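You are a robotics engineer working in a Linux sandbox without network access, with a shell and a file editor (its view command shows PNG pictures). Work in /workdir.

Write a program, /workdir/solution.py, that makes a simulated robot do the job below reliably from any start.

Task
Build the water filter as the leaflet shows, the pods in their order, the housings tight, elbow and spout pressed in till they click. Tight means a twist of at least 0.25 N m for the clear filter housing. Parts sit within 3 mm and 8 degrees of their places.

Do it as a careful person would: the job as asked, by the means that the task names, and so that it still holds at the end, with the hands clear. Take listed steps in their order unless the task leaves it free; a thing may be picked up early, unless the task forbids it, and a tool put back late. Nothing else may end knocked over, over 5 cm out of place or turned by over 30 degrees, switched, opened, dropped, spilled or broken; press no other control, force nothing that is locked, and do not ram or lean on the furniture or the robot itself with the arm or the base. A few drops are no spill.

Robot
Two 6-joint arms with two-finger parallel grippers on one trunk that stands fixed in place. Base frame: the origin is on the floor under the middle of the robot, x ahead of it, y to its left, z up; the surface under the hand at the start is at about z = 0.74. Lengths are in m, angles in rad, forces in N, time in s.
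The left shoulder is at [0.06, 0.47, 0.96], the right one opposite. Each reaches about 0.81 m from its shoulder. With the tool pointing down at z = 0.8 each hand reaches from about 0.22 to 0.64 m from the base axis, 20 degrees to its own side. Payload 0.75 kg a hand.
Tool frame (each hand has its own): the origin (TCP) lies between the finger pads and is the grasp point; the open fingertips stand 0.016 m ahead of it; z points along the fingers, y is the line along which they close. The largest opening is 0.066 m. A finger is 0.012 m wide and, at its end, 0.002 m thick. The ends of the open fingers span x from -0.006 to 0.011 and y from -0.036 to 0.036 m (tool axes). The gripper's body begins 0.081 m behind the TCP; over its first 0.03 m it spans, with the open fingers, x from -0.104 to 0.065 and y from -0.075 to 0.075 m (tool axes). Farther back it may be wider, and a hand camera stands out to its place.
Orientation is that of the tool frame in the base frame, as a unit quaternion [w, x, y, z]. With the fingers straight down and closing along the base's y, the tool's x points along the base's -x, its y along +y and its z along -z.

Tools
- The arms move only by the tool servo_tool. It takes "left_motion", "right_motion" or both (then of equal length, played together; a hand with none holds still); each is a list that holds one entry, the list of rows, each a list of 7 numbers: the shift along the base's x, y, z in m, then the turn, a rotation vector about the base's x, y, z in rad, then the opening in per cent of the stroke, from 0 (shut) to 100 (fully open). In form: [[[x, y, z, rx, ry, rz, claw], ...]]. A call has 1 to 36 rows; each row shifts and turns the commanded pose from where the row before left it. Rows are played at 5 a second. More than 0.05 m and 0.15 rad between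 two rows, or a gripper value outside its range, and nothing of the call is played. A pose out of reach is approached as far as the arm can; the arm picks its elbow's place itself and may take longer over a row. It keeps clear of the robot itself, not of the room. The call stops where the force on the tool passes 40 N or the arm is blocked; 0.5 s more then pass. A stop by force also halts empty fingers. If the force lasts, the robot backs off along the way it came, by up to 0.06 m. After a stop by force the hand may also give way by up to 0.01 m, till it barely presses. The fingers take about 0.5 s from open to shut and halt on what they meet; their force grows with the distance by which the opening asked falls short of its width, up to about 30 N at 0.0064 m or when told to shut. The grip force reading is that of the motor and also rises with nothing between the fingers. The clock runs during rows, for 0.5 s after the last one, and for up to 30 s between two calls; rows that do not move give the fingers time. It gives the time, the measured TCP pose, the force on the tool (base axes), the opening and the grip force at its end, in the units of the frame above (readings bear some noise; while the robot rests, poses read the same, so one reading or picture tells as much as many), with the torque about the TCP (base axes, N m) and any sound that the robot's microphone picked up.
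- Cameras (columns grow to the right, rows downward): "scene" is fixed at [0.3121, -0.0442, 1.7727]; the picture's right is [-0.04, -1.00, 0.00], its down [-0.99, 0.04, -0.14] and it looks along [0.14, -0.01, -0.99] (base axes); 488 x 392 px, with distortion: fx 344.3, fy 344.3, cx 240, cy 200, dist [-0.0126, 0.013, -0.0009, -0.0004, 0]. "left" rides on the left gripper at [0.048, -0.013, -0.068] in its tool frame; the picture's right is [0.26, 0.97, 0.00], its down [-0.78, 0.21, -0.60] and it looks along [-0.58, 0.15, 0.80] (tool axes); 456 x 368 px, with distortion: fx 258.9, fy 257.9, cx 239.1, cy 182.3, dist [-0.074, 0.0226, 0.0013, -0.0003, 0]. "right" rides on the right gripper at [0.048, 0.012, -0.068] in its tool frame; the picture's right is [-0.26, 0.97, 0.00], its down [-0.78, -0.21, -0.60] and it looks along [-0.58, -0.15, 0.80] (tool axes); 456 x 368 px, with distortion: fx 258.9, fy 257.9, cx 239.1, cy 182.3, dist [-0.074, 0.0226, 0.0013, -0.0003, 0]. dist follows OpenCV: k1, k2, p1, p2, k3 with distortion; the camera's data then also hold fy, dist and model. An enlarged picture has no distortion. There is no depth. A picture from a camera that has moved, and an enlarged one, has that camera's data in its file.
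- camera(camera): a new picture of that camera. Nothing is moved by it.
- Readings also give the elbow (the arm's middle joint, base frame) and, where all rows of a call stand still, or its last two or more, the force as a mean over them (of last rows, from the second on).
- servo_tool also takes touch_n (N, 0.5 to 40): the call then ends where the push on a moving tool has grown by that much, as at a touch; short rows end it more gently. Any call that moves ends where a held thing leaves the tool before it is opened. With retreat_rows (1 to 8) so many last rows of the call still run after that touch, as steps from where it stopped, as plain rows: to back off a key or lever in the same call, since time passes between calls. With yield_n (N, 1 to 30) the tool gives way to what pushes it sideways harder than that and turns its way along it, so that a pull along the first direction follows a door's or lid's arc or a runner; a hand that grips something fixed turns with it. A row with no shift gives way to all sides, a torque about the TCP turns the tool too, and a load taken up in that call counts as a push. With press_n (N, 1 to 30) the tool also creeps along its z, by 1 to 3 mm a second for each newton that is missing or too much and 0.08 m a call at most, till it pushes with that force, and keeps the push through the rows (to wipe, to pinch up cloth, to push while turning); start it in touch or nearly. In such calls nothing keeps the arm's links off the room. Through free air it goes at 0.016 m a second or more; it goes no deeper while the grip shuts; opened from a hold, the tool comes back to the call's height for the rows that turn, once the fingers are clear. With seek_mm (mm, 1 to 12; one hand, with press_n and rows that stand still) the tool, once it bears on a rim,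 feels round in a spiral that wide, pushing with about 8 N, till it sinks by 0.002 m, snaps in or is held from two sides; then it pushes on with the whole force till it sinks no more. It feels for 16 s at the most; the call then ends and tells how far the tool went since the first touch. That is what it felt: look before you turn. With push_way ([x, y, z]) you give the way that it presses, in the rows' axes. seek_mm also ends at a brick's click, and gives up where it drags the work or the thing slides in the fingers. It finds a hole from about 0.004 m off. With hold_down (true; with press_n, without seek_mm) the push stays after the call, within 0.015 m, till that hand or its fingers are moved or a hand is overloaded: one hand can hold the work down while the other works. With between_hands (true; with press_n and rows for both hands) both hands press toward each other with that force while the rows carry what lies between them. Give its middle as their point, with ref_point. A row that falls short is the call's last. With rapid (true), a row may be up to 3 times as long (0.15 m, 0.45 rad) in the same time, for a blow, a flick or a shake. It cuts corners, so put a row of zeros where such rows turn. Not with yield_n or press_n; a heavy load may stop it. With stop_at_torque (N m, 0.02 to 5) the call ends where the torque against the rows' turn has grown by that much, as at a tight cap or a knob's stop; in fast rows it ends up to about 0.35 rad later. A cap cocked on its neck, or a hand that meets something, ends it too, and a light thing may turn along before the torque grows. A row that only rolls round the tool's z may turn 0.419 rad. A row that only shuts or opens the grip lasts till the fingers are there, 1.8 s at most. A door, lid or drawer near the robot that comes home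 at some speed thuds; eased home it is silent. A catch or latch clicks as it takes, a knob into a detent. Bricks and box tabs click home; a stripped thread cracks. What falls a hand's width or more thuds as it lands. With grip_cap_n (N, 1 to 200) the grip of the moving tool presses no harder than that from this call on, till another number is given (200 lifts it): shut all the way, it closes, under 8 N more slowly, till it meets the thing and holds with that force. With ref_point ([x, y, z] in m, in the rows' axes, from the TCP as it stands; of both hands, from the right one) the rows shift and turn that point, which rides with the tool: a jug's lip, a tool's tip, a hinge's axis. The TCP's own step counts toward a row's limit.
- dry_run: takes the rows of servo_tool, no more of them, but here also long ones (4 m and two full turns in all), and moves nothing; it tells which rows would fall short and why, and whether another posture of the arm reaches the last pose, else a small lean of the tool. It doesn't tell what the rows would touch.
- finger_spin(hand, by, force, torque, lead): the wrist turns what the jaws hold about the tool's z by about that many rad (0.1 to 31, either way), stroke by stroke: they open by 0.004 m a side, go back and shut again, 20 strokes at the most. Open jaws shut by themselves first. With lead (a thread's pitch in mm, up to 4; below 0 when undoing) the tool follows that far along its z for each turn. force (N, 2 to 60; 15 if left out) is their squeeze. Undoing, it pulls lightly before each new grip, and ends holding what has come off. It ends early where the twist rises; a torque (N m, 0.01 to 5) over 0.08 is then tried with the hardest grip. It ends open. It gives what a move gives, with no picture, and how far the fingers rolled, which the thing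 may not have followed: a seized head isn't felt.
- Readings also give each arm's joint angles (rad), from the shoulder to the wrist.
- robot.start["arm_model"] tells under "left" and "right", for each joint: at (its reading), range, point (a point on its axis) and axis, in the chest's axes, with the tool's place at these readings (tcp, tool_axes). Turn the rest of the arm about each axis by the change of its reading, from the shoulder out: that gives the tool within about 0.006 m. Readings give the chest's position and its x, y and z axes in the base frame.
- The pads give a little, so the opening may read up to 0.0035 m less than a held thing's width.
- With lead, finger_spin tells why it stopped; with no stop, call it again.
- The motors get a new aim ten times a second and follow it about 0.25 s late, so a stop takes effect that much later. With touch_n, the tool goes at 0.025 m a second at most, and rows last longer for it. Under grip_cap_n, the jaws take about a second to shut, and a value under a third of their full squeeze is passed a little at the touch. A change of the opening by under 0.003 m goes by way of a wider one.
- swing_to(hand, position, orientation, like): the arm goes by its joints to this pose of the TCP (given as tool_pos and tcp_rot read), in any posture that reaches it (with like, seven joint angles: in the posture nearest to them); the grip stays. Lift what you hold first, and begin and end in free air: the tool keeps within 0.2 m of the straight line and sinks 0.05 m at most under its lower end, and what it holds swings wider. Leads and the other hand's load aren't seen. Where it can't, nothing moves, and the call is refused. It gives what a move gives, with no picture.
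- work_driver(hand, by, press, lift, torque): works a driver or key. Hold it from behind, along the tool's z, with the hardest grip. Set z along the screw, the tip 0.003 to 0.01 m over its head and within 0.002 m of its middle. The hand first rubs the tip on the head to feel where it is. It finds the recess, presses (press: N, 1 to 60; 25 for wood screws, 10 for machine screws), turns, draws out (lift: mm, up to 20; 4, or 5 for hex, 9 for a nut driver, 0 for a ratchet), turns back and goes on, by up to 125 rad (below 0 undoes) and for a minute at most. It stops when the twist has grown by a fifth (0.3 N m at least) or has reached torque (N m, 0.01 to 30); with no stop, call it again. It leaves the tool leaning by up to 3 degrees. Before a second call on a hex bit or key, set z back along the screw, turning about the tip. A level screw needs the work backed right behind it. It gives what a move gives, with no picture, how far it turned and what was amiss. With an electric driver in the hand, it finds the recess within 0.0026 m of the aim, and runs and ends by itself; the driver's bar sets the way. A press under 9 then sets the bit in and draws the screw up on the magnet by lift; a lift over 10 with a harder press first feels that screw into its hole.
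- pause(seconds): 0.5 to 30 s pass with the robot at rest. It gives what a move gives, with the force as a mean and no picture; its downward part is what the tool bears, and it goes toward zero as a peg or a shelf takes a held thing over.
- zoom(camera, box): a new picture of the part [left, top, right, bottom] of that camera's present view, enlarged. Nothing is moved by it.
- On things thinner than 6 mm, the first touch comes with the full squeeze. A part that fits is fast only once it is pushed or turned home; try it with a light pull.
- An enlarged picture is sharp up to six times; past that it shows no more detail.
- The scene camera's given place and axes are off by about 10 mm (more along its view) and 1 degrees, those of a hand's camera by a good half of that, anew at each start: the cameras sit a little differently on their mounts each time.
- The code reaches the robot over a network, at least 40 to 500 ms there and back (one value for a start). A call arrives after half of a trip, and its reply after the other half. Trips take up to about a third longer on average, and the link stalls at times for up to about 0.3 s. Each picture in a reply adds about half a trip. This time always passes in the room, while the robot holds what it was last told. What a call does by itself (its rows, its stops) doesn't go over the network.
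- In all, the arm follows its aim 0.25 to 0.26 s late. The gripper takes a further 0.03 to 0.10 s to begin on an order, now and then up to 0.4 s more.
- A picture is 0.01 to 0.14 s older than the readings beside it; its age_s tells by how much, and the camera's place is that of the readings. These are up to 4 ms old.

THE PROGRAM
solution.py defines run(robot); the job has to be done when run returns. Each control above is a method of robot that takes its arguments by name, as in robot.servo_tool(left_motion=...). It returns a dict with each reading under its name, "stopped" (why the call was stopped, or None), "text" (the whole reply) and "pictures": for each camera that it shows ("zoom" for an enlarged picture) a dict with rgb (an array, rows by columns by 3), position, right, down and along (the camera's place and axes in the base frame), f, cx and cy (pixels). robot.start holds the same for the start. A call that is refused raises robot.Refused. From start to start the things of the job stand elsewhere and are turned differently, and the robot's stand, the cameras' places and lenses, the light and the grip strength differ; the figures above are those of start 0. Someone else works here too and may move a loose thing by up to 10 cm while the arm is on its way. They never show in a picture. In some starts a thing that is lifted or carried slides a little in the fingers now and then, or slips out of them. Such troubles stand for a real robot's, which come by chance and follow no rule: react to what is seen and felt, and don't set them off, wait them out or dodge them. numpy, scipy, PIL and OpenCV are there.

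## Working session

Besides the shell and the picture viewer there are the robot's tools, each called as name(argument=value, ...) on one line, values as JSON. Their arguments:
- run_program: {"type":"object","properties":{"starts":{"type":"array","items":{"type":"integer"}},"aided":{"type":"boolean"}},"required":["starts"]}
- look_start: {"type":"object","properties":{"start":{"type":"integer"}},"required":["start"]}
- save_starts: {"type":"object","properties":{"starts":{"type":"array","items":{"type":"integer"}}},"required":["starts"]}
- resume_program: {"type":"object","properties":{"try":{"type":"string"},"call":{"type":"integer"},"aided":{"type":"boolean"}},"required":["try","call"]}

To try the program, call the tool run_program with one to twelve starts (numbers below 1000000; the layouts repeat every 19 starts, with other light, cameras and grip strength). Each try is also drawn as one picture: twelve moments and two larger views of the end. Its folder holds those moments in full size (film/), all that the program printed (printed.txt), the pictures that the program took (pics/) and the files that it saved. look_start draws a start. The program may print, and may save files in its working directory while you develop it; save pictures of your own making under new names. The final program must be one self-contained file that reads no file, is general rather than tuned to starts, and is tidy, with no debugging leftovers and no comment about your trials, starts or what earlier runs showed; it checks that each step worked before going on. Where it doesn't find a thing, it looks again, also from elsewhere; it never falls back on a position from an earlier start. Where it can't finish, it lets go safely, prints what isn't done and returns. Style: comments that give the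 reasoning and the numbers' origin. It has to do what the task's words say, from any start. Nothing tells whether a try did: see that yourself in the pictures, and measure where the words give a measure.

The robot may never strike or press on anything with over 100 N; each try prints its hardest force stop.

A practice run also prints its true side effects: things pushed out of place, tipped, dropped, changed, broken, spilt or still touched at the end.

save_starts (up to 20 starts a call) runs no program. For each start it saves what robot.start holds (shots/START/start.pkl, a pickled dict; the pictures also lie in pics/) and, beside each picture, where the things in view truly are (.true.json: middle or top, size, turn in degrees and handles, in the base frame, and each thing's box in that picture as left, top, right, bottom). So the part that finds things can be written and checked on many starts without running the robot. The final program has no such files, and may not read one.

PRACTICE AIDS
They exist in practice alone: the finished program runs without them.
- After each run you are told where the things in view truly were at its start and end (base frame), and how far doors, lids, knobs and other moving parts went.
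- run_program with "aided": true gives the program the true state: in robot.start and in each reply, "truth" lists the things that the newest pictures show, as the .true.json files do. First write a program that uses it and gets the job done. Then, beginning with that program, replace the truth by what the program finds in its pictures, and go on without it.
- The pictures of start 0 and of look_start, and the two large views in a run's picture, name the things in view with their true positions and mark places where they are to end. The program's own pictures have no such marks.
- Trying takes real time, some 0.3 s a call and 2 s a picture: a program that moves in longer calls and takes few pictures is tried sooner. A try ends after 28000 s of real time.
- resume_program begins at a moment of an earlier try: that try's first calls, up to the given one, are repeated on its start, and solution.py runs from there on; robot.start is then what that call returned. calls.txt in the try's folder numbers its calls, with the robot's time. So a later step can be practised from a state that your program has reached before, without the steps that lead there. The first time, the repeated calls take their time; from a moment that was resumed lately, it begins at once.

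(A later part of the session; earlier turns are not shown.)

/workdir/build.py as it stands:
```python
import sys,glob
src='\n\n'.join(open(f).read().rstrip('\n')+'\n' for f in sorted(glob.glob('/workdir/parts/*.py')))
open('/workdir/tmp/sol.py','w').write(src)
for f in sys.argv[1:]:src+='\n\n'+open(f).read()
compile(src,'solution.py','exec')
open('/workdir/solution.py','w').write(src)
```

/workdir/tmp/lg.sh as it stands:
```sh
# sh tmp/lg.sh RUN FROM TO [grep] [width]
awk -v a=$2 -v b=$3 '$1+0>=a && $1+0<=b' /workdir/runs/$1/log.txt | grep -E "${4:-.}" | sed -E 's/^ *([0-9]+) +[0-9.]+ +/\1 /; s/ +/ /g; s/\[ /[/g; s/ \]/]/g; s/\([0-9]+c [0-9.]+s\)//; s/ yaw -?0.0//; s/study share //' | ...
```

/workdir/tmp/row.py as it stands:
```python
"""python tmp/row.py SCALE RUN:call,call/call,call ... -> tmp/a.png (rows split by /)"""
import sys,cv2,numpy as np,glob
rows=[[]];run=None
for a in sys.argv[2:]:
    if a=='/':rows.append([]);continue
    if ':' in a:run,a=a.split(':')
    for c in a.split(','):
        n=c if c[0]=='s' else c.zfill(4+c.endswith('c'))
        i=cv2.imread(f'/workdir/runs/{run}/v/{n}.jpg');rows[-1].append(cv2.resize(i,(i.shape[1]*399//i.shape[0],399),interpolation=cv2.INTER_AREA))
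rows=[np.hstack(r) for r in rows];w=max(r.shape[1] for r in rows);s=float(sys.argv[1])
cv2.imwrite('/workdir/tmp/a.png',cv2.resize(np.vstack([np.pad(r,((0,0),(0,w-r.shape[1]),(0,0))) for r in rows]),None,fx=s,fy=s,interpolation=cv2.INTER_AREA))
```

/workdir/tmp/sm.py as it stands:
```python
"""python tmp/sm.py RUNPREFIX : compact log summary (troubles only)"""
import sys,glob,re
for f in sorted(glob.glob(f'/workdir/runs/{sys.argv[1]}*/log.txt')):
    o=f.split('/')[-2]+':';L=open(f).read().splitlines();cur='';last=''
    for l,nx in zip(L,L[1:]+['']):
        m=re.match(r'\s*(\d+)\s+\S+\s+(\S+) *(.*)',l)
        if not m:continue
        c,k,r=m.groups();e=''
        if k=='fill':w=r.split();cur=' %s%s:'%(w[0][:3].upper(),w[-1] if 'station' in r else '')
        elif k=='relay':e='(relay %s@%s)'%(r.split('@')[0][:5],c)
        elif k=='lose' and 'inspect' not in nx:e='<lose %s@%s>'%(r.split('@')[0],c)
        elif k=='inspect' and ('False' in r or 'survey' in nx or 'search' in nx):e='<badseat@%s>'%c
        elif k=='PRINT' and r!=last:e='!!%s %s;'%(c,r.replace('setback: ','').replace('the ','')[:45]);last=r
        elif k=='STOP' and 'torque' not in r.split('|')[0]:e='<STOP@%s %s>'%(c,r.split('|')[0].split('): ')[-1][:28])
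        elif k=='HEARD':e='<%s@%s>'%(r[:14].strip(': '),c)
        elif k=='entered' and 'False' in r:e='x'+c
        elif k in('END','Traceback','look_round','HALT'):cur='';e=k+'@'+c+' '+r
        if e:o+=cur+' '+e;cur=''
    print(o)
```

```bash
cd /workdir && sh tmp/lg.sh 028_start0 190 330 'insert|press|HEARD|PRINT|twist|inspect' 215 | sed 's/| vs mouth.*foot/foot/' | cut -c1-120; sh tmp/lg.sh 028_start1 205 220 . 150 | tail -8;  sh tmp/lg.sh 028_start2 245 275 . 230 | sed 's/| vs mouth.*foot/foot/;s/| plate.*cam/cam/'; python tmp/row.py .55 028_start3:205,218 / 028_start3:181,152
```

```text
203 insert R spout -1.745
224 inspect True share [0.63] | spout d[-0.6 0. -3.7] r3.3 tilt 3.0 foot [0.2 -1.1 1.1] yaw -100.5 
232 twist -> -20 off [-0.4 0.2 0.4] 0.4deg Mz 0.06 F [-5.4 -4.6 2.3] 
238 inspect True share [0.64] | spout d[0.5 0.4 -0.1] r3.0 tilt 3.0 foot [-0.5 -1. 0.9] yaw -118.4 
246 twist -> -19 off [0.4 -0.5 1.1] 0.4deg Mz 0.02 F [-4.5 -3.3 -0.3] 
252 inspect True share [0.66] | spout d[0.7 0.9 -0.7] r4.0 tilt 3.7 foot [-0.9 -1. 0.9] yaw -136.4 
260 twist -> -19 off [-0.1 -0.5 0.8] 0.3deg Mz 0.03 F [-0.8 -2. -1.2] 
266 inspect True share [0.68] | spout d[0.7 0.9 -0.5] r3.5 tilt 3.3 foot [-1. -0.8 0.9] yaw -158.4 
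274 twist -> -18 off [-0.9 -0.3 0.7] 0.3deg Mz 0.03 F [-5.4 -3.7 0.3] 
280 inspect True share [0.68] | spout d[0.5 0.7 -1.] r3.4 tilt 3.0 foot [-1.1 -0.5 1.] yaw -176.3 
288 twist -> -18 off [-1. -0.8 -0.1] 0.1deg Mz 0.03 F [1.5 -0.7 -3.] 
294 inspect True share [0.67] | spout d[0.8 0.2 -0.2] r3.0 tilt 3.1 foot [-1.3 -0.3 1.1] yaw 164.2 
302 twist -> -18 off [-0.5 -1. 0.6] 0.3deg Mz 0.04 F [1.8 -0.8 -3.] 
308 inspect True share [0.7] | spout d[0.4 0.6 0.] r2.6 tilt 3.2 foot [-1.2 0.4 1.4] yaw 144.5 
308 PRINT setback: the spout has not clicked home
311 inspect True share [0.7] | spout d[0.1 0. 0.1] r0.0 tilt 3.3 foot [-1.1 0.5 1.5] yaw 144.5 
319 twist -> -18 off [-0.2 -0.6 0.7] 0.4deg Mz 0.00 F [2.8 0.4 -2.4] 
325 inspect True share [0.7] | spout d[0.8 -0. 0.2] r2.5 tilt 3.2 foot [-1. 0.6 1.4] yaw 127.1 
325 PRINT setback: there is no room to turn the spout
325 PRINT not done: ring at station 1, ring at station 2, ring at station 3, tube at station 1, tube at station 2, tube 
213 travel -> off [-2.1 0.4 -2.9] 0.7deg q [0.5 0.4 1.9 0.9 0.2 -1.1] 
215 settle -> off [-0.9 0.3 0.3] 0.2deg trim [1. -3. 1. 8. -4. -7.] 
217 study_site share [0.66] | plate [-1.8 0.1 1.2 7.5] cam [-3. -0.5 4.] 
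218 advance -> off [1. 0.1 1.1] 0.5deg F [-2. -1.5 3.4] 
219 grip -> w 18.2 
219 PRINT setback: out of reach
219 release R base plate@[533. -22. 776.] t0
220 grip -> w 38.4 
246 travel -> off [-4.2 -2.3 -1.7] 1.8deg q [-0.4 -0.4 2.3 0.8 1.2 -1.8] 
249 inspect True share [0.69] | spout d[0.8 -1.2 -0.] r2.7 tilt 2.9 foot [0. 0.8 1.2] yaw 102.2 
249 stroke -> right c22.8 [spout@[549. -219. 839.] t0 c14.2 hd13 tl65 q[0.7 0.7 1.9 -2.4 0.7 2.8]] [spout@[542. -220. 839.] t0 c8.6 hd-4 tl65 q[0.8 0.8 1.8 -1.9 0.8 2.5]] -0.297 
249 reach_for R spout@[549. -219. 839.] t0 
250 travel -> off [-1.4 -2.5 -4.3] 0.6deg q [0.7 0.5 2. -2.1 0.4 2.4] 
252 settle -> off [0.2 -0.2 -0.5] 0.2deg trim [1. -7. 0. 15. 1. -15.] 
254 study_site share [0.71] cam [-1.7 0.5 1.7] 
256 advance -> off [-1. 4.7 2.] 0.6deg F [-11.7 -2.3 9.1] 
257 HEARD : snap
257 grip -> w 18.5 
258 HEARD : pop
258 twist -> -17 off [-0.6 0.5 3.] 0.3deg Mz 0.08 F [-2.3 -4. 4.2] 
258 release R base plate@[542. -41. 774.] t0
259 grip -> w 38.3 
261 travel -> off [-0.1 2.4 1.9] 1.4deg q [-0.4 -0.4 2.3 0.8 1.2 -1.8] 
264 inspect True share [0.67] | spout d[0.4 -0.3 0.5] r2.9 tilt 3.3 foot [-0.3 0.8 1.] yaw 101.9 
264 stroke -> right c29.1 [spout@[548. -219. 839.] t0 c21.0 hd12 tl70 q[0.7 0.7 1.9 -2.5 0.8 2.8]] [spout@[541. -219. 839.] t0 c8.1 hd-5 tl70 q[0.8 0.8 1.8 -2. 0.9 2.6]] -0.297 
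264 reach_for R spout@[548. -219. 839.] t0 
265 travel -> off [-1.1 -3.7 -5.1] 0.6deg q [0.7 0.5 2. -2.2 0.5 2.6] 
267 settle -> off [0.1 -0.4 0.4] 0.1deg trim [0. -6. 0. 8. 2. -7.] 
269 study_site share [0.74] cam [-1.7 0. 1.4] 
270 advance -> off [-0.7 -0.5 0.1] 0.3deg F [-4.3 -2.5 3.2] 
271 grip -> w 18.6 
272 twist -> -17 off [-0.3 -0.1 0.1] 0.1deg Mz 0.08 F [-2.7 -4.5 3.5] 
272 release R base plate@[542. -41. 774.] t0
273 grip -> w 37.5 
275 travel -> off [-1.8 2.2 1.3] 0.9deg q [-0.4 -0.4 2.3 0.8 1.2 -1.8] [ WARN:0@0.013] global loadsave.cpp:275 findDecoder imread_('/workdir/runs/028_start3/v/0205.jpg'): can't open/read file: check file path/integrity
Traceback (most recent call last):
  File "/workdir/tmp/row.py", line 9, in <module>
    i=cv2.imread(f'/workdir/runs/{run}/v/{n}.jpg');rows[-1].append(cv2.resize(i,(i.shape[1]*399//i.shape[0],399),interpolation=cv2.INTER_AREA))
                                                                                 ^^^^^^^
AttributeError: 'NoneType' object has no attribute 'shape'
```

```bash
cd /workdir; echo '{"keep":1,"tries":3,"minutes":85}' > tmp/cfg.json; python build.py exp/dev.py; cp -r parts tmp/parts_029
```

```text
(no output)
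```

run_program(starts=[30,31,32,33,34,35,36,37,38,41])

```text
start 30: the program ran to its end; ended at 1970 s after 1093 calls; force stops 0; side effects: none; picture: runs/029_start30/film.png
truly, at the start (base frame, m): red sealing ring middle [0.34, 0.17, 0.762], turned -90.0 degrees; steel core tube middle [0.48, -0.265, 0.809], turned -90.0 degrees; blue end cap middle [0.656, -0.097, 0.748], turned -52.0 degrees; red sealing ring middle [0.34, 0.08, 0.762], turned -90.0 degrees; steel core tube middle [0.533, -0.265, 0.809], turned -90.0 degrees; blue end cap middle [0.331, -0.098, 0.76], turned -116.0 degrees; red sealing ring middle [0.34, -0.01, 0.762], turned -90.0 degrees; steel core tube middle [0.586, -0.265, 0.809], turned -90.0 degrees; blue end cap middle [0.272, -0.12, 0.754], turned -12.0 degrees; white cartridge middle [0.429, -0.258, 0.792], turned -64.0 degrees; black cartridge middle [0.41, 0.105, 0.792], turned 102.0 degrees; orange mineral pod middle [0.381, -0.187, 0.762], turned 9.0 degrees; green mineral pod middle [0.439, -0.03, 0.762], turned -15.0 degrees; yellow mineral pod middle [0.305, -0.34, 0.762], turned -164.0 degrees; purple mineral pod middle [0.399, -0.102, 0.762], turned -21.0 degrees; clear filter housing middle [0.615, 0.275, 0.808], turned -170.0 degrees
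truly, at the end (base frame, m): red sealing ring middle [0.549, 0.059, 0.784], turned -127.0 degrees; blue end cap middle [0.549, 0.06, 0.884], turned -36.0 degrees; red sealing ring middle [0.548, -0.03, 0.784], turned -77.0 degrees; blue end cap middle [0.55, -0.03, 0.884], turned -176.0 degrees; red sealing ring middle [0.549, -0.12, 0.784], turned -87.0 degrees; blue end cap middle [0.549, -0.119, 0.883], turned -152.0 degrees; white cartridge middle [0.549, 0.06, 0.836], turned 30.0 degrees; black cartridge middle [0.55, -0.03, 0.836], turned 72.0 degrees; orange mineral pod middle [0.549, -0.12, 0.806], turned -41.0 degrees; green mineral pod middle [0.549, -0.12, 0.826], turned -37.0 degrees; yellow mineral pod middle [0.549, -0.12, 0.846], turned 139.0 degrees; purple mineral pod middle [0.549, -0.119, 0.865], turned -5.0 degrees; clear filter housing middle [0.549, 0.06, 0.843], turned 147.0 degrees; clear filter housing middle [0.549, -0.12, 0.843], turned -117.0 degrees; clear filter housing middle [0.549, -0.03, 0.843], turned -125.0 degrees; green inlet elbow middle [0.54, 0.122, 0.784], turned -89.0 degrees

start 31: the program ran to its end; ended at 1788 s after 1176 calls; force stops 0; side effects: none; picture: runs/029_start31/film.png
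truly, at the start (base frame, m): red sealing ring middle [0.34, 0.12, 0.762], turned -90.0 degrees; steel core tube middle [0.48, -0.315, 0.809], turned -90.0 degrees; blue end cap middle [0.477, 0.227, 0.76], turned -126.0 degrees; red sealing ring middle [0.34, 0.03, 0.762], turned -90.0 degrees; steel core tube middle [0.533, -0.315, 0.809], turned -90.0 degrees; blue end cap middle [0.275, -0.018, 0.754], turned 83.0 degrees; red sealing ring middle [0.34, -0.06, 0.762], turned -90.0 degrees; steel core tube middle [0.586, -0.315, 0.809], turned -90.0 degrees; blue end cap middle [0.272, -0.138, 0.748], turned -60.0 degrees; white cartridge middle [0.696, -0.391, 0.759], turned -88.0 degrees; black cartridge middle [0.426, 0.035, 0.792], turned -6.0 degrees; orange mineral pod middle [0.282, -0.374, 0.759], turned 102.0 degrees; green mineral pod middle [0.439, 0.102, 0.762], turned -86.0 degrees; yellow mineral pod middle [0.402, -0.312, 0.762], turned 146.0 degrees; purple mineral pod middle [0.367, -0.192, 0.762], turned 89.0 degrees; clear filter housing middle [0.709, 0.2, 0.768], turned -83.0 degrees
truly, at the end (base frame, m): red sealing ring middle [0.549, 0.01, 0.784], turned -91.0 degrees; blue end cap middle [0.549, 0.009, 0.884], turned 171.0 degrees; red sealing ring middle [0.55, -0.081, 0.784], turned -70.0 degrees; blue end cap middle [0.55, -0.08, 0.884], turned -66.0 degrees; red sealing ring middle [0.549, -0.17, 0.784], turned -84.0 degrees; blue end cap middle [0.55, -0.17, 0.883], turned 149.0 degrees; white cartridge middle [0.549, 0.009, 0.836], turned 58.0 degrees; black cartridge middle [0.55, -0.08, 0.836], turned -30.0 degrees; orange mineral pod middle [0.549, -0.169, 0.806], turned -32.0 degrees; green mineral pod middle [0.549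, -0.169, 0.826], turned -134.0 degrees; yellow mineral pod middle [0.549, -0.169, 0.846], turned -151.0 degrees; purple mineral pod middle [0.55, -0.17, 0.865], turned 121.0 degrees; clear filter housing middle [0.549, 0.01, 0.843], turned -157.0 degrees; clear filter housing middle [0.549, -0.17, 0.843], turned 102.0 degrees; clear filter housing middle [0.549, -0.08, 0.843], turned -167.0 degrees; green inlet elbow middle [0.541, 0.071, 0.784], turned -89.0 degrees

start 32: the program ran to its end; ended at 1144 s after 680 calls; force stops 0; side effects: none; picture: runs/029_start32/film.png
truly, at the start (base frame, m): red sealing ring middle [0.34, 0.17, 0.762], turned -90.0 degrees; steel core tube middle [0.48, -0.265, 0.809], turned -90.0 degrees; blue end cap middle [0.637, -0.132, 0.755], turned 74.0 degrees; red sealing ring middle [0.34, 0.08, 0.762], turned -90.0 degrees; steel core tube middle [0.533, -0.265, 0.809], turned -90.0 degrees; blue end cap middle [0.267, 0.069, 0.748], turned -70.0 degrees; red sealing ring middle [0.34, -0.01, 0.762], turned -90.0 degrees; steel core tube middle [0.586, -0.265, 0.809], turned -90.0 degrees; blue end cap middle [0.351, -0.296, 0.76], turned 22.0 degrees; white cartridge middle [0.691, -0.289, 0.759], turned 83.0 degrees; black cartridge middle [0.678, -0.059, 0.78], turned 155.0 degrees; orange mineral pod middle [0.275, -0.195, 0.756], turned 3.0 degrees; green mineral pod middle [0.27, -0.028, 0.755], turned -84.0 degrees; yellow mineral pod middle [0.418, -0.271, 0.762], turned 49.0 degrees; purple mineral pod middle [0.36, -0.132, 0.762], turned 47.0 degrees; clear filter housing middle [0.606, 0.271, 0.808], turned -89.0 degrees
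truly, at the end (base frame, m): red sealing ring middle [0.548, 0.06, 0.784], turned -157.0 degrees; blue end cap middle [0.67, -0.063, 0.748], turned 104.0 degrees; red sealing ring middle [0.548, -0.03, 0.784], turned -77.0 degrees; blue end cap middle [0.549, 0.06, 0.884], turned 65.0 degrees; red sealing ring middle [0.548, -0.12, 0.784], turned -81.0 degrees; steel core tube middle [0.548, -0.119, 0.834], turned -20.0 degrees; blue end cap middle [0.548, -0.03, 0.884], turned 106.0 degrees; white cartridge middle [0.548, 0.059, 0.836], turned -125.0 degrees; black cartridge middle [0.548, -0.029, 0.836], turned 109.0 degrees; orange mineral pod middle [0.548, -0.12, 0.806], turned -163.0 degrees; green mineral pod middle [0.548, -0.119, 0.826], turned 105.0 degrees; yellow mineral pod middle [0.548, -0.118, 0.846], turned 113.0 degrees; purple mineral pod middle [0.547, -0.118, 0.865], turned 66.0 degrees; clear filter housing middle [0.606, 0.271, 0.808], turned -89.0 degrees; clear filter housing middle [0.356, 0.255, 0.808], turned -58.0 degrees; clear filter housing middle [0.436, 0.069, 0.781], turned -1.0 degrees
not done: cap at station 3, housing at station 2, housing at station 1, housing at station 3, elbow, spout

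start 33: the program ran to its end; ended at 1850 s after 975 calls; force stops 0; side effects: none; picture: runs/029_start33/film.png
truly, at the start (base frame, m): red sealing ring middle [0.39, 0.17, 0.762], turned -90.0 degrees; steel core tube middle [0.53, -0.265, 0.809], turned -90.0 degrees; blue end cap middle [0.324, 0.121, 0.754], turned -90.0 degrees; red sealing ring middle [0.39, 0.08, 0.762], turned -90.0 degrees; steel core tube middle [0.583, -0.265, 0.809], turned -90.0 degrees; blue end cap middle [0.581, 0.242, 0.76], turned -160.0 degrees; red sealing ring middle [0.39, -0.01, 0.762], turned -90.0 degrees; steel core tube middle [0.636, -0.265, 0.809], turned -90.0 degrees; blue end cap middle [0.333, 0.253, 0.757], turned -6.0 degrees; white cartridge middle [0.586, 0.182, 0.792], turned 88.0 degrees; black cartridge middle [0.417, -0.25, 0.792], turned -21.0 degrees; orange mineral pod middle [0.349, -0.26, 0.762], turned 175.0 degrees; green mineral pod middle [0.362, -0.096, 0.762], turned -149.0 degrees; yellow mineral pod middle [0.379, -0.184, 0.762], turned -54.0 degrees; purple mineral pod middle [0.498, -0.013, 0.762], turned -17.0 degrees; clear filter housing middle [0.489, 0.179, 0.808], turned -178.0 degrees
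truly, at the end (base frame, m): red sealing ring middle [0.6, 0.06, 0.784], turned -137.0 degrees; blue end cap middle [0.599, -0.119, 0.883], turned -176.0 degrees; red sealing ring middle [0.599, -0.029, 0.784], turned -66.0 degrees; blue end cap middle [0.6, -0.03, 0.884], turned -131.0 degrees; red sealing ring middle [0.599, -0.119, 0.784], turned -90.0 degrees; blue end cap middle [0.6, 0.06, 0.884], turned 171.0 degrees; white cartridge middle [0.6, 0.061, 0.836], turned 135.0 degrees; black cartridge middle [0.599, -0.029, 0.836], turned -107.0 degrees; orange mineral pod middle [0.599, -0.119, 0.806], turned 99.0 degrees; green mineral pod middle [0.599, -0.119, 0.826], turned 158.0 degrees; yellow mineral pod middle [0.599, -0.118, 0.846], turned -123.0 degrees; purple mineral pod middle [0.599, -0.118, 0.865], turned -33.0 degrees; clear filter housing middle [0.599, -0.03, 0.843], turned 88.0 degrees; clear filter housing middle [0.599, -0.12, 0.843], turned -3.0 degrees; clear filter housing middle [0.599, 0.06, 0.843], turned -91.0 degrees; green inlet elbow middle [0.462, -0.335, 0.78], turned -90.0 degrees

start 34: the program ran to its end; ended at 1888 s after 1064 calls; force stops 0; side effects: none; picture: runs/029_start34/film.png
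truly, at the start (base frame, m): red sealing ring middle [0.34, 0.17, 0.762], turned -90.0 degrees; steel core tube middle [0.48, -0.265, 0.809], turned -90.0 degrees; blue end cap middle [0.673, 0.12, 0.748], turned -83.0 degrees; red sealing ring middle [0.34, 0.08, 0.762], turned -90.0 degrees; steel core tube middle [0.533, -0.265, 0.809], turned -90.0 degrees; blue end cap middle [0.622, 0.25, 0.76], turned 142.0 degrees; red sealing ring middle [0.34, -0.01, 0.762], turned -90.0 degrees; steel core tube middle [0.586, -0.265, 0.809], turned -90.0 degrees; blue end cap middle [0.282, -0.187, 0.757], turned -165.0 degrees; white cartridge middle [0.682, -0.158, 0.78], turned -173.0 degrees; black cartridge middle [0.267, -0.089, 0.78], turned 33.0 degrees; orange mineral pod middle [0.655, -0.295, 0.75], turned 69.0 degrees; green mineral pod middle [0.355, -0.289, 0.762], turned 7.0 degrees; yellow mineral pod middle [0.295, -0.316, 0.762], turned 19.0 degrees; purple mineral pod middle [0.402, -0.187, 0.762], turned -47.0 degrees; clear filter housing middle [0.425, 0.132, 0.808], turned -144.0 degrees
truly, at the end (base frame, m): red sealing ring middle [0.549, 0.059, 0.784], turned -149.0 degrees; blue end cap middle [0.548, -0.03, 0.884], turned -103.0 degrees; red sealing ring middle [0.549, -0.03, 0.784], turned -77.0 degrees; blue end cap middle [0.549, 0.059, 0.884], turned 179.0 degrees; red sealing ring middle [0.549, -0.119, 0.784], turned -87.0 degrees; blue end cap middle [0.549, -0.12, 0.883], turned 14.0 degrees; white cartridge middle [0.548, 0.06, 0.836], turned 170.0 degrees; black cartridge middle [0.548, -0.03, 0.836], turned -51.0 degrees; orange mineral pod middle [0.549, -0.119, 0.806], turned 94.0 degrees; green mineral pod middle [0.549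, -0.12, 0.826], turned 67.0 degrees; yellow mineral pod middle [0.548, -0.12, 0.846], turned -54.0 degrees; purple mineral pod middle [0.548, -0.12, 0.865], turned -84.0 degrees; clear filter housing middle [0.549, -0.12, 0.843], turned -159.0 degrees; clear filter housing middle [0.549, 0.06, 0.843], turned 58.0 degrees; clear filter housing middle [0.549, -0.03, 0.843], turned 45.0 degrees; green inlet elbow middle [0.541, 0.122, 0.784], turned -91.0 degrees

start 35: the program ran to its end; ended at 1784 s after 1160 calls; force stops 0; side effects: none; picture: runs/029_start35/film.png
truly, at the start (base frame, m): red sealing ring middle [0.34, 0.17, 0.762], turned -90.0 degrees; steel core tube middle [0.48, -0.265, 0.809], turned -90.0 degrees; blue end cap middle [0.281, -0.146, 0.756], turned 38.0 degrees; red sealing ring middle [0.34, 0.08, 0.762], turned -90.0 degrees; steel core tube middle [0.533, -0.265, 0.809], turned -90.0 degrees; blue end cap middle [0.271, 0.101, 0.748], turned -32.0 degrees; red sealing ring middle [0.34, -0.01, 0.762], turned -90.0 degrees; steel core tube middle [0.586, -0.265, 0.809], turned -90.0 degrees; blue end cap middle [0.426, 0.153, 0.76], turned -122.0 degrees; white cartridge middle [0.352, -0.239, 0.792], turned -150.0 degrees; black cartridge middle [0.647, -0.265, 0.78], turned 7.0 degrees; orange mineral pod middle [0.647, -0.124, 0.75], turned 96.0 degrees; green mineral pod middle [0.277, -0.249, 0.757], turned 31.0 degrees; yellow mineral pod middle [0.351, -0.101, 0.762], turned 177.0 degrees; purple mineral pod middle [0.276, 0.007, 0.757], turned 79.0 degrees; clear filter housing middle [0.471, 0.226, 0.808], turned 18.0 degrees
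truly, at the end (base frame, m): red sealing ring middle [0.548, 0.059, 0.784], turned -130.0 degrees; blue end cap middle [0.547, -0.12, 0.883], turned -135.0 degrees; red sealing ring middle [0.547, -0.031, 0.784], turned -79.0 degrees; blue end cap middle [0.547, -0.031, 0.884], turned 116.0 degrees; red sealing ring middle [0.547, -0.12, 0.784], turned -77.0 degrees; blue end cap middle [0.548, 0.06, 0.884], turned -161.0 degrees; white cartridge middle [0.547, 0.06, 0.836], turned -63.0 degrees; black cartridge middle [0.547, -0.03, 0.836], turned 77.0 degrees; orange mineral pod middle [0.547, -0.12, 0.806], turned 100.0 degrees; green mineral pod middle [0.547, -0.12, 0.826], turned -142.0 degrees; yellow mineral pod middle [0.547, -0.121, 0.846], turned -174.0 degrees; purple mineral pod middle [0.547, -0.12, 0.865], turned -90.0 degrees; clear filter housing middle [0.548, -0.031, 0.843], turned 68.0 degrees; clear filter housing middle [0.547, -0.121, 0.843], turned -58.0 degrees; clear filter housing middle [0.548, 0.059, 0.843], turned 27.0 degrees; green inlet elbow middle [0.54, 0.121, 0.784], turned -90.0 degrees

start 36: the program ran to its end; ended at 1633 s after 1079 calls; force stops 0; side effects: none; picture: runs/029_start36/film.png
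truly, at the start (base frame, m): red sealing ring middle [0.34, 0.07, 0.762], turned -90.0 degrees; steel core tube middle [0.48, -0.365, 0.809], turned -90.0 degrees; blue end cap middle [0.296, -0.21, 0.76], turned 41.0 degrees; red sealing ring middle [0.34, -0.02, 0.762], turned -90.0 degrees; steel core tube middle [0.533, -0.365, 0.809], turned -90.0 degrees; blue end cap middle [0.652, 0.141, 0.748], turned 87.0 degrees; red sealing ring middle [0.34, -0.11, 0.762], turned -90.0 degrees; steel core tube middle [0.586, -0.365, 0.809], turned -90.0 degrees; blue end cap middle [0.645, -0.17, 0.748], turned 27.0 degrees; white cartridge middle [0.667, -0.254, 0.759], turned 87.0 degrees; black cartridge middle [0.674, -0.106, 0.759], turned -94.0 degrees; orange mineral pod middle [0.431, -0.285, 0.762], turned 16.0 degrees; green mineral pod middle [0.38, -0.207, 0.762], turned 179.0 degrees; yellow mineral pod middle [0.281, -0.348, 0.758], turned 165.0 degrees; purple mineral pod middle [0.428, -0.347, 0.762], turned 161.0 degrees; clear filter housing middle [0.429, -0.013, 0.808], turned -131.0 degrees
truly, at the end (base frame, m): red sealing ring middle [0.55, -0.04, 0.784], turned -60.0 degrees; blue end cap middle [0.551, -0.219, 0.883], turned -43.0 degrees; red sealing ring middle [0.549, -0.13, 0.784], turned -81.0 degrees; blue end cap middle [0.55, -0.04, 0.884], turned 95.0 degrees; red sealing ring middle [0.549, -0.22, 0.784], turned -77.0 degrees; blue end cap middle [0.55, -0.13, 0.884], turned 57.0 degrees; white cartridge middle [0.55, -0.04, 0.836], turned -72.0 degrees; black cartridge middle [0.55, -0.13, 0.836], turned 28.0 degrees; orange mineral pod middle [0.55, -0.22, 0.806], turned -59.0 degrees; green mineral pod middle [0.551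, -0.22, 0.826], turned 120.0 degrees; yellow mineral pod middle [0.551, -0.219, 0.846], turned -115.0 degrees; purple mineral pod middle [0.551, -0.219, 0.865], turned -133.0 degrees; clear filter housing middle [0.549, -0.22, 0.843], turned -163.0 degrees; clear filter housing middle [0.549, -0.13, 0.843], turned 65.0 degrees; clear filter housing middle [0.549, -0.04, 0.843], turned -11.0 degrees; green inlet elbow middle [0.54, 0.022, 0.784], turned -89.0 degrees

start 37: the program ran to its end; ended at 1786 s after 1180 calls; force stops 0; side effects: none; picture: runs/029_start37/film.png
truly, at the start (base frame, m): red sealing ring middle [0.34, 0.07, 0.762], turned -90.0 degrees; steel core tube middle [0.48, -0.365, 0.809], turned -90.0 degrees; blue end cap middle [0.403, 0.194, 0.76], turned 113.0 degrees; red sealing ring middle [0.34, -0.02, 0.762], turned -90.0 degrees; steel core tube middle [0.533, -0.365, 0.809], turned -90.0 degrees; blue end cap middle [0.267, -0.034, 0.748], turned -160.0 degrees; red sealing ring middle [0.34, -0.11, 0.762], turned -90.0 degrees; steel core tube middle [0.586, -0.365, 0.809], turned -90.0 degrees; blue end cap middle [0.571, 0.101, 0.76], turned 78.0 degrees; white cartridge middle [0.455, -0.254, 0.792], turned -95.0 degrees; black cartridge middle [0.27, -0.393, 0.78], turned 101.0 degrees; orange mineral pod middle [0.426, -0.326, 0.762], turned -168.0 degrees; green mineral pod middle [0.419, -0.066, 0.762], turned 125.0 degrees; yellow mineral pod middle [0.364, -0.337, 0.762], turned -86.0 degrees; purple mineral pod middle [0.27, -0.274, 0.755], turned 144.0 degrees; clear filter housing middle [0.659, 0.049, 0.796], turned 179.0 degrees
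truly, at the end (base frame, m): red sealing ring middle [0.548, -0.039, 0.784], turned -77.0 degrees; blue end cap middle [0.549, -0.039, 0.884], turned 55.0 degrees; red sealing ring middle [0.548, -0.129, 0.784], turned -91.0 degrees; blue end cap middle [0.55, -0.219, 0.883], turned 1.0 degrees; red sealing ring middle [0.549, -0.219, 0.784], turned -107.0 degrees; blue end cap middle [0.549, -0.129, 0.884], turned 120.0 degrees; white cartridge middle [0.549, -0.039, 0.836], turned -54.0 degrees; black cartridge middle [0.549, -0.129, 0.836], turned 164.0 degrees; orange mineral pod middle [0.548, -0.219, 0.806], turned -124.0 degrees; green mineral pod middle [0.549, -0.219, 0.826], turned 65.0 degrees; yellow mineral pod middle [0.549, -0.219, 0.846], turned -70.0 degrees; purple mineral pod middle [0.55, -0.219, 0.865], turned -44.0 degrees; clear filter housing middle [0.549, -0.13, 0.843], turned 123.0 degrees; clear filter housing middle [0.549, -0.22, 0.843], turned 113.0 degrees; clear filter housing middle [0.549, -0.04, 0.843], turned -142.0 degrees; green inlet elbow middle [0.54, 0.022, 0.784], turned -90.0 degrees

start 38: the program ran to its end; ended at 1836 s after 1019 calls; force stops 0; side effects: filter elbow is still touched; picture: runs/029_start38/film.png
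truly, at the start (base frame, m): red sealing ring middle [0.34, 0.17, 0.762], turned -90.0 degrees; steel core tube middle [0.48, -0.265, 0.809], turned -90.0 degrees; blue end cap middle [0.408, 0.05, 0.76], turned -2.0 degrees; red sealing ring middle [0.34, 0.08, 0.762], turned -90.0 degrees; steel core tube middle [0.533, -0.265, 0.809], turned -90.0 degrees; blue end cap middle [0.661, -0.091, 0.748], turned 107.0 degrees; red sealing ring middle [0.34, -0.01, 0.762], turned -90.0 degrees; steel core tube middle [0.586, -0.265, 0.809], turned -90.0 degrees; blue end cap middle [0.422, 0.187, 0.76], turned -47.0 degrees; white cartridge middle [0.454, -0.207, 0.792], turned -115.0 degrees; black cartridge middle [0.651, -0.282, 0.78], turned -22.0 degrees; orange mineral pod middle [0.415, -0.039, 0.762], turned -53.0 degrees; green mineral pod middle [0.411, -0.136, 0.762], turned 149.0 degrees; yellow mineral pod middle [0.401, -0.272, 0.762], turned 3.0 degrees; purple mineral pod middle [0.32, -0.266, 0.762], turned -38.0 degrees; clear filter housing middle [0.709, 0.08, 0.796], turned -21.0 degrees
truly, at the end (base frame, m): blue end cap middle [0.542, -0.122, 0.883], turned -24.0 degrees; blue end cap middle [0.547, -0.031, 0.884], turned 113.0 degrees; blue end cap middle [0.547, 0.059, 0.884], turned -94.0 degrees; white cartridge middle [0.547, 0.06, 0.836], turned -16.0 degrees; black cartridge middle [0.546, -0.03, 0.836], turned 50.0 degrees; orange mineral pod middle [0.546, -0.12, 0.806], turned -48.0 degrees; green mineral pod middle [0.545, -0.121, 0.826], turned 165.0 degrees; yellow mineral pod middle [0.544, -0.121, 0.846], turned 74.0 degrees; purple mineral pod middle [0.543, -0.122, 0.865], turned 15.0 degrees; clear filter housing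 middle [0.548, -0.12, 0.843], turned 129.0 degrees; clear filter housing middle [0.548, 0.06, 0.843], turned -180.0 degrees; clear filter housing middle [0.548, -0.03, 0.843], turned -86.0 degrees; green inlet elbow middle [0.41, -0.335, 0.818], turned -90.0 degrees; chrome spout middle [0.555, -0.336, 0.833], turned 90.0 degrees; folded teal t-shirt middle [0.413, -0.5, 0.771], turned -89.0 degrees; folded teal t-shirt middle [0.423, -0.495, 0.75], turned -91.0 degrees

start 41: the program ran to its end; ended at 1982 s after 1108 calls; force stops 0; side effects: filter elbow is still touched; picture: runs/029_start41/film.png
truly, at the start (base frame, m): red sealing ring middle [0.34, 0.17, 0.762], turned -90.0 degrees; steel core tube middle [0.48, -0.265, 0.809], turned -90.0 degrees; blue end cap middle [0.332, 0.26, 0.76], turned 129.0 degrees; red sealing ring middle [0.34, 0.08, 0.762], turned -90.0 degrees; steel core tube middle [0.533, -0.265, 0.809], turned -90.0 degrees; blue end cap middle [0.585, 0.196, 0.76], turned -10.0 degrees; red sealing ring middle [0.34, -0.01, 0.762], turned -90.0 degrees; steel core tube middle [0.586, -0.265, 0.809], turned -90.0 degrees; blue end cap middle [0.268, -0.039, 0.748], turned 31.0 degrees; white cartridge middle [0.401, -0.272, 0.792], turned -18.0 degrees; black cartridge middle [0.661, -0.102, 0.78], turned 137.0 degrees; orange mineral pod middle [0.355, -0.078, 0.762], turned -158.0 degrees; green mineral pod middle [0.46, -0.161, 0.762], turned -116.0 degrees; yellow mineral pod middle [0.279, -0.304, 0.757], turned -107.0 degrees; purple mineral pod middle [0.456, -0.037, 0.762], turned -95.0 degrees; clear filter housing middle [0.533, 0.285, 0.808], turned -103.0 degrees
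truly, at the end (base frame, m): red sealing ring middle [0.549, 0.06, 0.784], turned -124.0 degrees; blue end cap middle [0.549, 0.06, 0.884], turned 67.0 degrees; blue end cap middle [0.549, -0.03, 0.884], turned -81.0 degrees; red sealing ring middle [0.549, -0.12, 0.784], turned -32.0 degrees; blue end cap middle [0.547, -0.12, 0.883], turned -109.0 degrees; white cartridge middle [0.549, 0.06, 0.836], turned 101.0 degrees; black cartridge middle [0.549, -0.029, 0.836], turned 121.0 degrees; orange mineral pod middle [0.548, -0.119, 0.806], turned 159.0 degrees; green mineral pod middle [0.548, -0.119, 0.826], turned -102.0 degrees; yellow mineral pod middle [0.547, -0.119, 0.846], turned 130.0 degrees; purple mineral pod middle [0.547, -0.119, 0.865], turned -118.0 degrees; clear filter housing middle [0.549, 0.06, 0.843], turned -155.0 degrees; clear filter housing middle [0.549, -0.12, 0.843], turned 161.0 degrees; clear filter housing middle [0.549, -0.03, 0.843], turned -177.0 degrees; green inlet elbow middle [0.54, 0.122, 0.785], turned -89.0 degrees; chrome spout middle [0.556, -0.336, 0.833], turned 90.0 degrees
```

```bash
cd /workdir; python tmp/sm.py 029
```

```text
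029_start30: (relay cap@64) <lose cap@78> HOU3: (relay housi@819) <lose housing@834> ELB: (relay elbow@939) <lose elbow@959> <snap@1024> SPO: <snap@1086> END@1093 20 seats; real 5047s cpu 217s
029_start31: HOU1: (relay housi@765) <lose housing@786> <STOP@813 the held thing left the tool> !!813 left arm stopped: stopped in row 2 (left hand; <lose housing@813> HOU1: <badseat@818> ELB: (relay elbow@1029) <lose elbow@1046> <snap@1112> SPO: <snap@1169> END@1176 20 seats; real 4677s cpu 234s
029_start32: (relay housi@64) <lose housing@83> TUB3: <badseat@304> CAP2: <lose cap@621> !!621 cap is not where it was; CAP2: <badseat@625> CAP3: !!672 no cap is within reach; CAP3: !!680 not done: cap at station 3, housing at statio; END@680 14 seats; real 2150s cpu 182s
029_start33: YEL3: <lose yellow pod@440> HOU3: (relay housi@857) <lose housing@872> HALT@976  END@976 17 seats; real 5104s cpu 163s
029_start34: RIN1: x91 x106 ELB: (relay elbow@897) <lose elbow@917> x958 <snap@994> SPO: <snap@1056> END@1064 20 seats; real 4950s cpu 224s
029_start35: (relay orang@64) <lose orange pod@78> HOU3: (relay housi@804) <lose housing@822> ELB: (relay elbow@925) <lose elbow@944> <snap@1008> SPO: <snap@1065> <pop@1066> <pop@1122> <pop@1148> <pop@1152> <snap@1153> END@1160 20 seats; real 5085s cpu 235s
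029_start36: (relay black@66) <lose black cartridge@84> (relay housi@97) <lose housing@114> (relay cap@127) <lose cap@142> ORA3: <lose orange pod@435> !!435 orange pod is not where it was; ORA3: <badseat@439> ELB: (relay elbow@934) <lose elbow@950> <snap@1013> SPO: <snap@1072> END@1079 20 seats; real 4356s cpu 257s
029_start37: TUB3: x280 YEL3: <lose yellow pod@463> !!463 yellow pod is not where it was; YEL3: <badseat@467> <badseat@502> HOU2: (relay housi@695) <lose housing@714> HOU3: (relay housi@916) <lose housing@933> ELB: (relay elbow@1031) <lose elbow@1047> <snap@1111> SPO: <snap@1173> END@1180 20 seats; real 4905s cpu 254s
029_start38: (relay cap@64) <lose cap@80> HOU2: (relay housi@665) <lose housing@682> HOU3: (relay housi@892) <STOP@901 the held thing left the tool> !!901 left arm stopped: stopped in row 34 (left han; <lose housing@901> HOU3: <badseat@906> ELB: (relay elbow@1008) HALT@1020  END@1020 18 seats; real 5107s cpu 201s
029_start41: !!7 rack is not to be seen; TUB1: <badseat@217> BLA2: <STOP@391 the held thing left the tool> <thud stopped@391> !!391 right arm stopped: stopped in row 11 (right h; <lose black cartridge@391> BLA2: <badseat@396> ELB: (relay elbow@1031) <lose elbow@1048> HALT@1109  END@1109 18 seats; real 5104s cpu 224s
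```

```bash
cd /workdir; ls runs/029_start30 runs/029_start30/film | grep -v ck_ | tr '\n' ' '; for s in 30 31 34 35 36 37; do grep inspect runs/029_start$s/log.txt | tail -1 | sed 's/| vs mouth.*foot/foot/'; done; sh tmp/lg.sh 029_start38 380 1020 'inspect|fill|relay' 230 | sed 's/| vs mouth.*foot/foot/' | cut -c1-110
```

```text
runs/029_start30: calls.txt film film.png log.txt pics printed.txt solution.py v  runs/029_start30/film: 00_0s.png 01_49s.png 02_133s.png 03_189s.png 04_305s.png 05_470s.png 06_719s.png 07_939s.png 08_1159s.png 09_1360s.png 10_1678s.png 11_1970s.png 1093 1968.7   inspect True share [0.69] | spout d[ 2.8  0.2 -2.7] r0.8 tilt 0.3 foot [ 0.4  0.  -0.7] yaw 0.5 
1176 1787.6   inspect True share [0.63] | spout d[-0.3  1.3 -0.2] r0.9 tilt 0.6 foot [ 0.6  0.2 -0.8] yaw 1.6 
1064 1886.8   inspect True share [0.65] | spout d[2.6 1.3 1.2] r1.3 tilt 0.5 foot [-0.8  0.4  2.1] yaw 0.9 
1160 1783.6   inspect True share [0.69] | spout d[ 1.2 -0.2 -0.4] r0.5 tilt 0.3 foot [ 0.  -0.4 -0.5] yaw 0.6 
1079 1632.9   inspect True share [0.7] | spout d[ 0.9  0.5 -1. ] r0.7 tilt 0.3 foot [ 0.1 -0.2 -1.3] yaw 3.0 
1180 1785.5   inspect True share [0.61] | spout d[ 0.   0.7 -3.2] r1.7 tilt 0.8 foot [ 0.5  0.6 -1.1] yaw 0.8 
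396 inspect True share [0.71] | black cartridge d[0.1 0.2 0.2] r0.1 tilt 0.3 foot [0.1 0.9 -0.2] 
397 CHECKPOINT fill orange pod at station 3 real 1175s cpu 103s mem 386MB
397 fill orange pod at station 3
404 inspect True share [0.73] | tube d[0.3 -0.3 -0.] r0.4 tilt 0.4 foot [0.1 -0. -14.] 
434 inspect True share [0.67] | orange pod d[-0.3 -0.6 -1.1] r0.4 tilt 0.2 foot [-0.4 0.9 -0.1] 
435 CHECKPOINT fill green pod at station 3 real 1283s cpu 110s mem 386MB
435 fill green pod at station 3
442 inspect True share [0.72] | tube d[0.3 0.1 -0.1] r0.3 tilt 1.8 foot [0.1 -0.1 -34.1] 
471 inspect True share [0.7] | green pod d[-0.1 -0.7 -1.7] r0.2 tilt 0.1 foot [0.7 -1. -0.3] 
472 CHECKPOINT fill yellow pod at station 3 real 1396s cpu 117s mem 386MB
472 fill yellow pod at station 3
479 inspect True share [0.64] | tube d[-0.5 0.6 -0.1] r0.8 tilt 0.5 foot [-0. 0. -54.1] 
506 inspect True share [0.67] | yellow pod d[0.1 -0.2 0.] r0.8 tilt 0.5 foot [-0.9 0.4 -0.3] 
507 CHECKPOINT fill purple pod at station 3 real 1487s cpu 123s mem 386MB
507 fill purple pod at station 3
514 inspect True share [0.66] | tube d[0.5 -0.4 -0.3] r0.5 tilt 0.3 foot [0.2 -0. -74.3] 
549 inspect True share [0.69] | purple pod d[-0. -0.3 -2.] r0.7 tilt 0.6 foot [-0.7 -0.5 -0.4] 
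550 CHECKPOINT fill cap at station 1 real 1626s cpu 131s mem 386MB
550 fill cap at station 1
557 inspect True share [0.64] | tube d[0. 0.1 0.2] r0.1 tilt 0.0 foot [0. 0. -93.8] 
587 inspect True share [0.77] | cap d[-0.1 -0.3 0.1] r0.1 tilt 0.2 foot [-1. -0.3 0.3] 
588 CHECKPOINT fill cap at station 2 real 1772s cpu 137s mem 386MB
588 fill cap at station 2
595 inspect True share [0.56] | tube d[-0.2 -0.8 -0.] r0.7 tilt 0.2 foot [-0. -0.2 -94.] 
625 inspect True share [0.75] | cap d[-0.4 1.1 -0.] r0.6 tilt 0.4 foot [-0.4 0.6 0.1] 
626 CHECKPOINT fill cap at station 3 real 1884s cpu 144s mem 386MB
626 fill cap at station 3
633 inspect True share [0.57] | tube d[0.1 0.3 -0.1] r0.3 tilt 0.4 foot [0. 0.1 -94.1] 
660 inspect True share [0.7] | cap d[-0. -0.2 -1.8] r0.9 tilt 0.9 foot [-1.2 0.5 -0.8] 
661 CHECKPOINT fill housing at station 2 real 1988s cpu 150s mem 386MB
661 fill housing at station 2
665 relay housing@[726. 210. 796.] t57 left c23.7 [housing@[726. 210. 796.] t57 c1.4 hd-1 tl53 q[-0.5 1.1 0.9 
733 inspect True share [0.58] | housing d[0.2 -0.4 -0.6] r0.4 tilt 0.4 foot [-0.3 -0.2 -0.2] 
797 inspect True share [0.61] | housing d[0.5 -0.3 -1.7] r0.2 tilt 0.3 foot [0.4 -0.3 -6.3] 
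798 CHECKPOINT fill housing at station 1 real 3156s cpu 168s mem 386MB
798 fill housing at station 1
832 inspect True share [0.61] | housing d[-0.5 0.1 -0.3] r0.3 tilt 0.3 foot [0.1 -0.2 0.1] 
887 inspect True share [0.63] | housing d[0. -0.1 -1.9] r0.3 tilt 0.3 foot [0. -0.1 -6.5] 
888 CHECKPOINT fill housing at station 3 real 3942s cpu 178s mem 386MB
888 fill housing at station 3
892 relay housing@[721. 86. 796.] t55 left c32.5 [housing@[721. 86. 796.] t55 c8.9 hd-37 tl57 q[-0.5 1.2 0.7 -
903 fill housing at station 3
906 inspect False share [0.3] | housing d[1. -0.9 -5.5] r0.3 tilt 0.3 foot [1. -0.9 -5.5] 
953 inspect True share [0.46] | housing d[-0.6 -1.9 0.2] r2.0 tilt 2.2 foot [0.3 -1.1 1.2] 
1003 inspect True share [0.51] | housing d[-0.1 -0.7 -1.4] r0.6 tilt 0.6 foot [-0.1 -0.7 -6.] 
1004 CHECKPOINT fill elbow real 5068s cpu 198s mem 386MB
1004 fill elbow
1008 relay elbow@[414. -325. 779.] t0 right c34.4 [elbow@[414. -325. 779.] t0 c6.0 hd-91 tl50 q[0.7 0.8 1.6 -0
```

View /workdir/runs/029_start30/film.png

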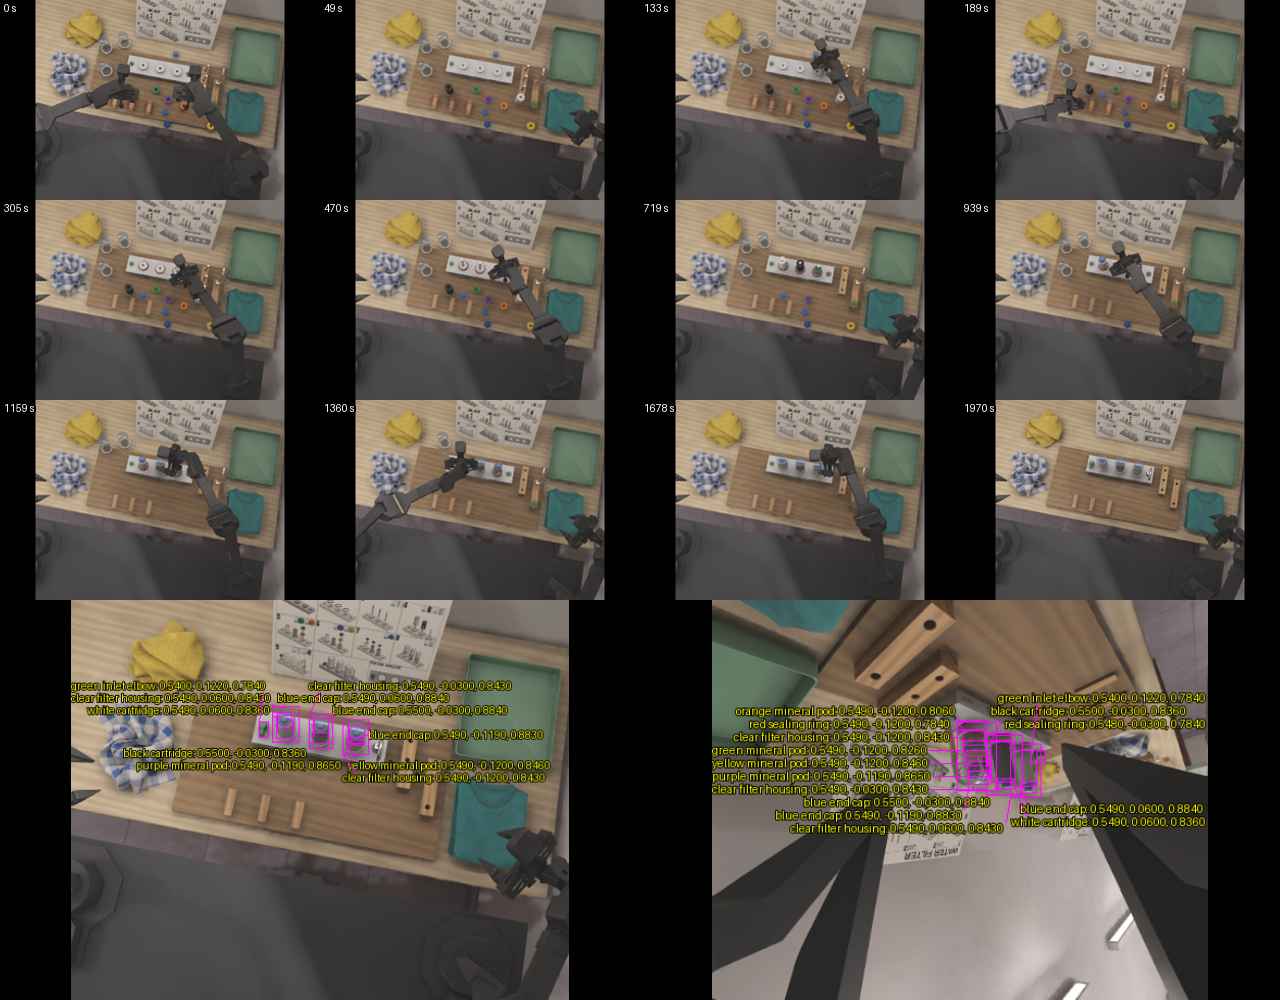

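```bash
cd /workdir && sh tmp/lg.sh 029_start38 915 953 . 260 | sed 's/| plate.*cam/cam/;s/share//;s/trim.*//' | cut -c1-170; ls runs/029_start38/v | grep jpg | awk '$1>"0920" && $1<"1004"' | tr '\n' ' '; python tmp/row.py .6 029_start38:0906,0953 / 029_start38:1003
```

```text
918 search ['housing@[453. -11. 781.] t91']
918 survey -> missing [] weak [] 
918 access -> housing@[453. -11. 781.] t91 [] 0.7 
918 plan -> right c5.6 [housing@[453. -11. 781.] t91 c4.2 hd75 tl42 q[0.7 0.7 1.6 1.2 0.5 1.1]] [housing@[556. -111. 848.] t0 c1.4 hd69 tl50 q[0.4 0.6 1.5 1.1 0.7 -1.6]] 
918 pick R housing@[453. -11. 781.] t91 
918 reach_for R housing@[453. -11. 781.] t91 
919 travel -> off [-4. -2.5 -4.1] 0.5deg q [0.6 0.5 1.8 1.1 0.5 1.2] 
920 settle -> off [-0.6 0.4 -1.8] 0.4deg 
921 sees True  [0.71] | housing d[-0. 3.6 -3.1] r0.3 tilt 90.9 
923 settle -> off [0.1 -0.4 0.3] 0.3deg 
924 sees True  [0.82] | housing d[0.5 2.5 4.] r0.1 tilt 90.7 
925 settle -> off [-0.1 -0.5 0.3] 0.3deg 
926 sees True  [0.67] | housing d[-0. 2.8 -0.4] r0.2 tilt 90.6 
927 advance -> off [-0.7 0.5 0.4] 0.3deg F [-3.9 -2.9 3.2] 
928 grip -> w 54.7 
930 study_load True  [0.74] | housing d[0.8 -1.5 3.] r0.2 tilt 90.3 
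932 travel -> off [-1.1 2.2 -1.9] 0.6deg q [0.4 0.5 1.3 0.8 0.8 -1.2] 
932 insert R housing at station 3 0.000
934 study_site  [0.27 0.68] | housing d[-0. -0.1 -0.1] r0.2 tilt 0.4 cam [-1.9 0.3 -1.9] | vs mouth [0.4 2.1 103.6] foot [0.4 2. 107.3] 
936 settle -> off [0. 0.8 -2.5] 0.4deg 
938 study_site  [0.29 0.66] | housing d[-0. 0. 0.] r0.0 tilt 0.4 cam [-1.5 -0.4 -3.2] | vs mouth [0.8 0. 101.] foot [0.8 0. 104.7] 
941 settle -> off [-0.6 -0.5 0.6] 0.3deg 
943 study_site  [0.31 0.65] | housing d[0.2 0.3 0.1] r0.2 tilt 0.5 cam [-0.8 -0.4 -2.5] | vs mouth [-0.4 0.1 7.4] foot [-0.4 0.1 11.1] 
945 advance -> off [1.7 0.9 1.5] 0.1deg F [-6.9 -3.4 2.8] 
947 study_site  [0.31 0.64] | housing d[-0.3 -0.1 0.] r0.3 tilt 0.5 cam [-2. 2.2 -1.3] | vs mouth [1.1 0.6 -2.7] foot [1.1 0.6 1.] 
947 entered -> True 
947 release R base plate@[556. -21. 774.] t0
948 grip -> w 65.9 
950 travel -> off [-0.7 0.4 5.5] 0.9deg q [-0.5 -0.3 2.3 0.8 1.3 -1.9] 
950 lose housing@[556. -110. 849.] t0
953 inspect True  [0.46] | housing d[-0.6 -1.9 0.2] r2.0 tilt 2.2 | vs mouth [0.3 -1.1 -2.5] foot [0.3 -1.1 1.2] 
953 screw_on housing at station 3 housing@[556. -114. 850.] t2
953 stroke -> right c4.2 [housing@[554. -111. 850.] t0 c1.0 hd99 tl30 q[0.5 0.9 0.8 0.5 1.3 -1.4]] [housing@[554. -111. 850.] t0 c1.6 hd-20 tl30 q[0.8 0.8 1. -0.5 1.2 1.3
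953 screw R housing@[554. -111. 850.] t0 right c4.2 [housing@[554. -111. 850.] t0 c1.0 hd99 tl30 q[0.5 0.9 0.8 0.5 1.3 -1.4]] [housing@[554. -111. 850.] t0 c1.6 hd-20 tl3
953 reach_for R housing@[554. -111. 850.] t0 
0921.jpg 0924.jpg 0926.jpg 0930.jpg 0934.jpg 0938.jpg 0943.jpg 0947.jpg 0953.jpg 0959.jpg 1003.jpg 
```

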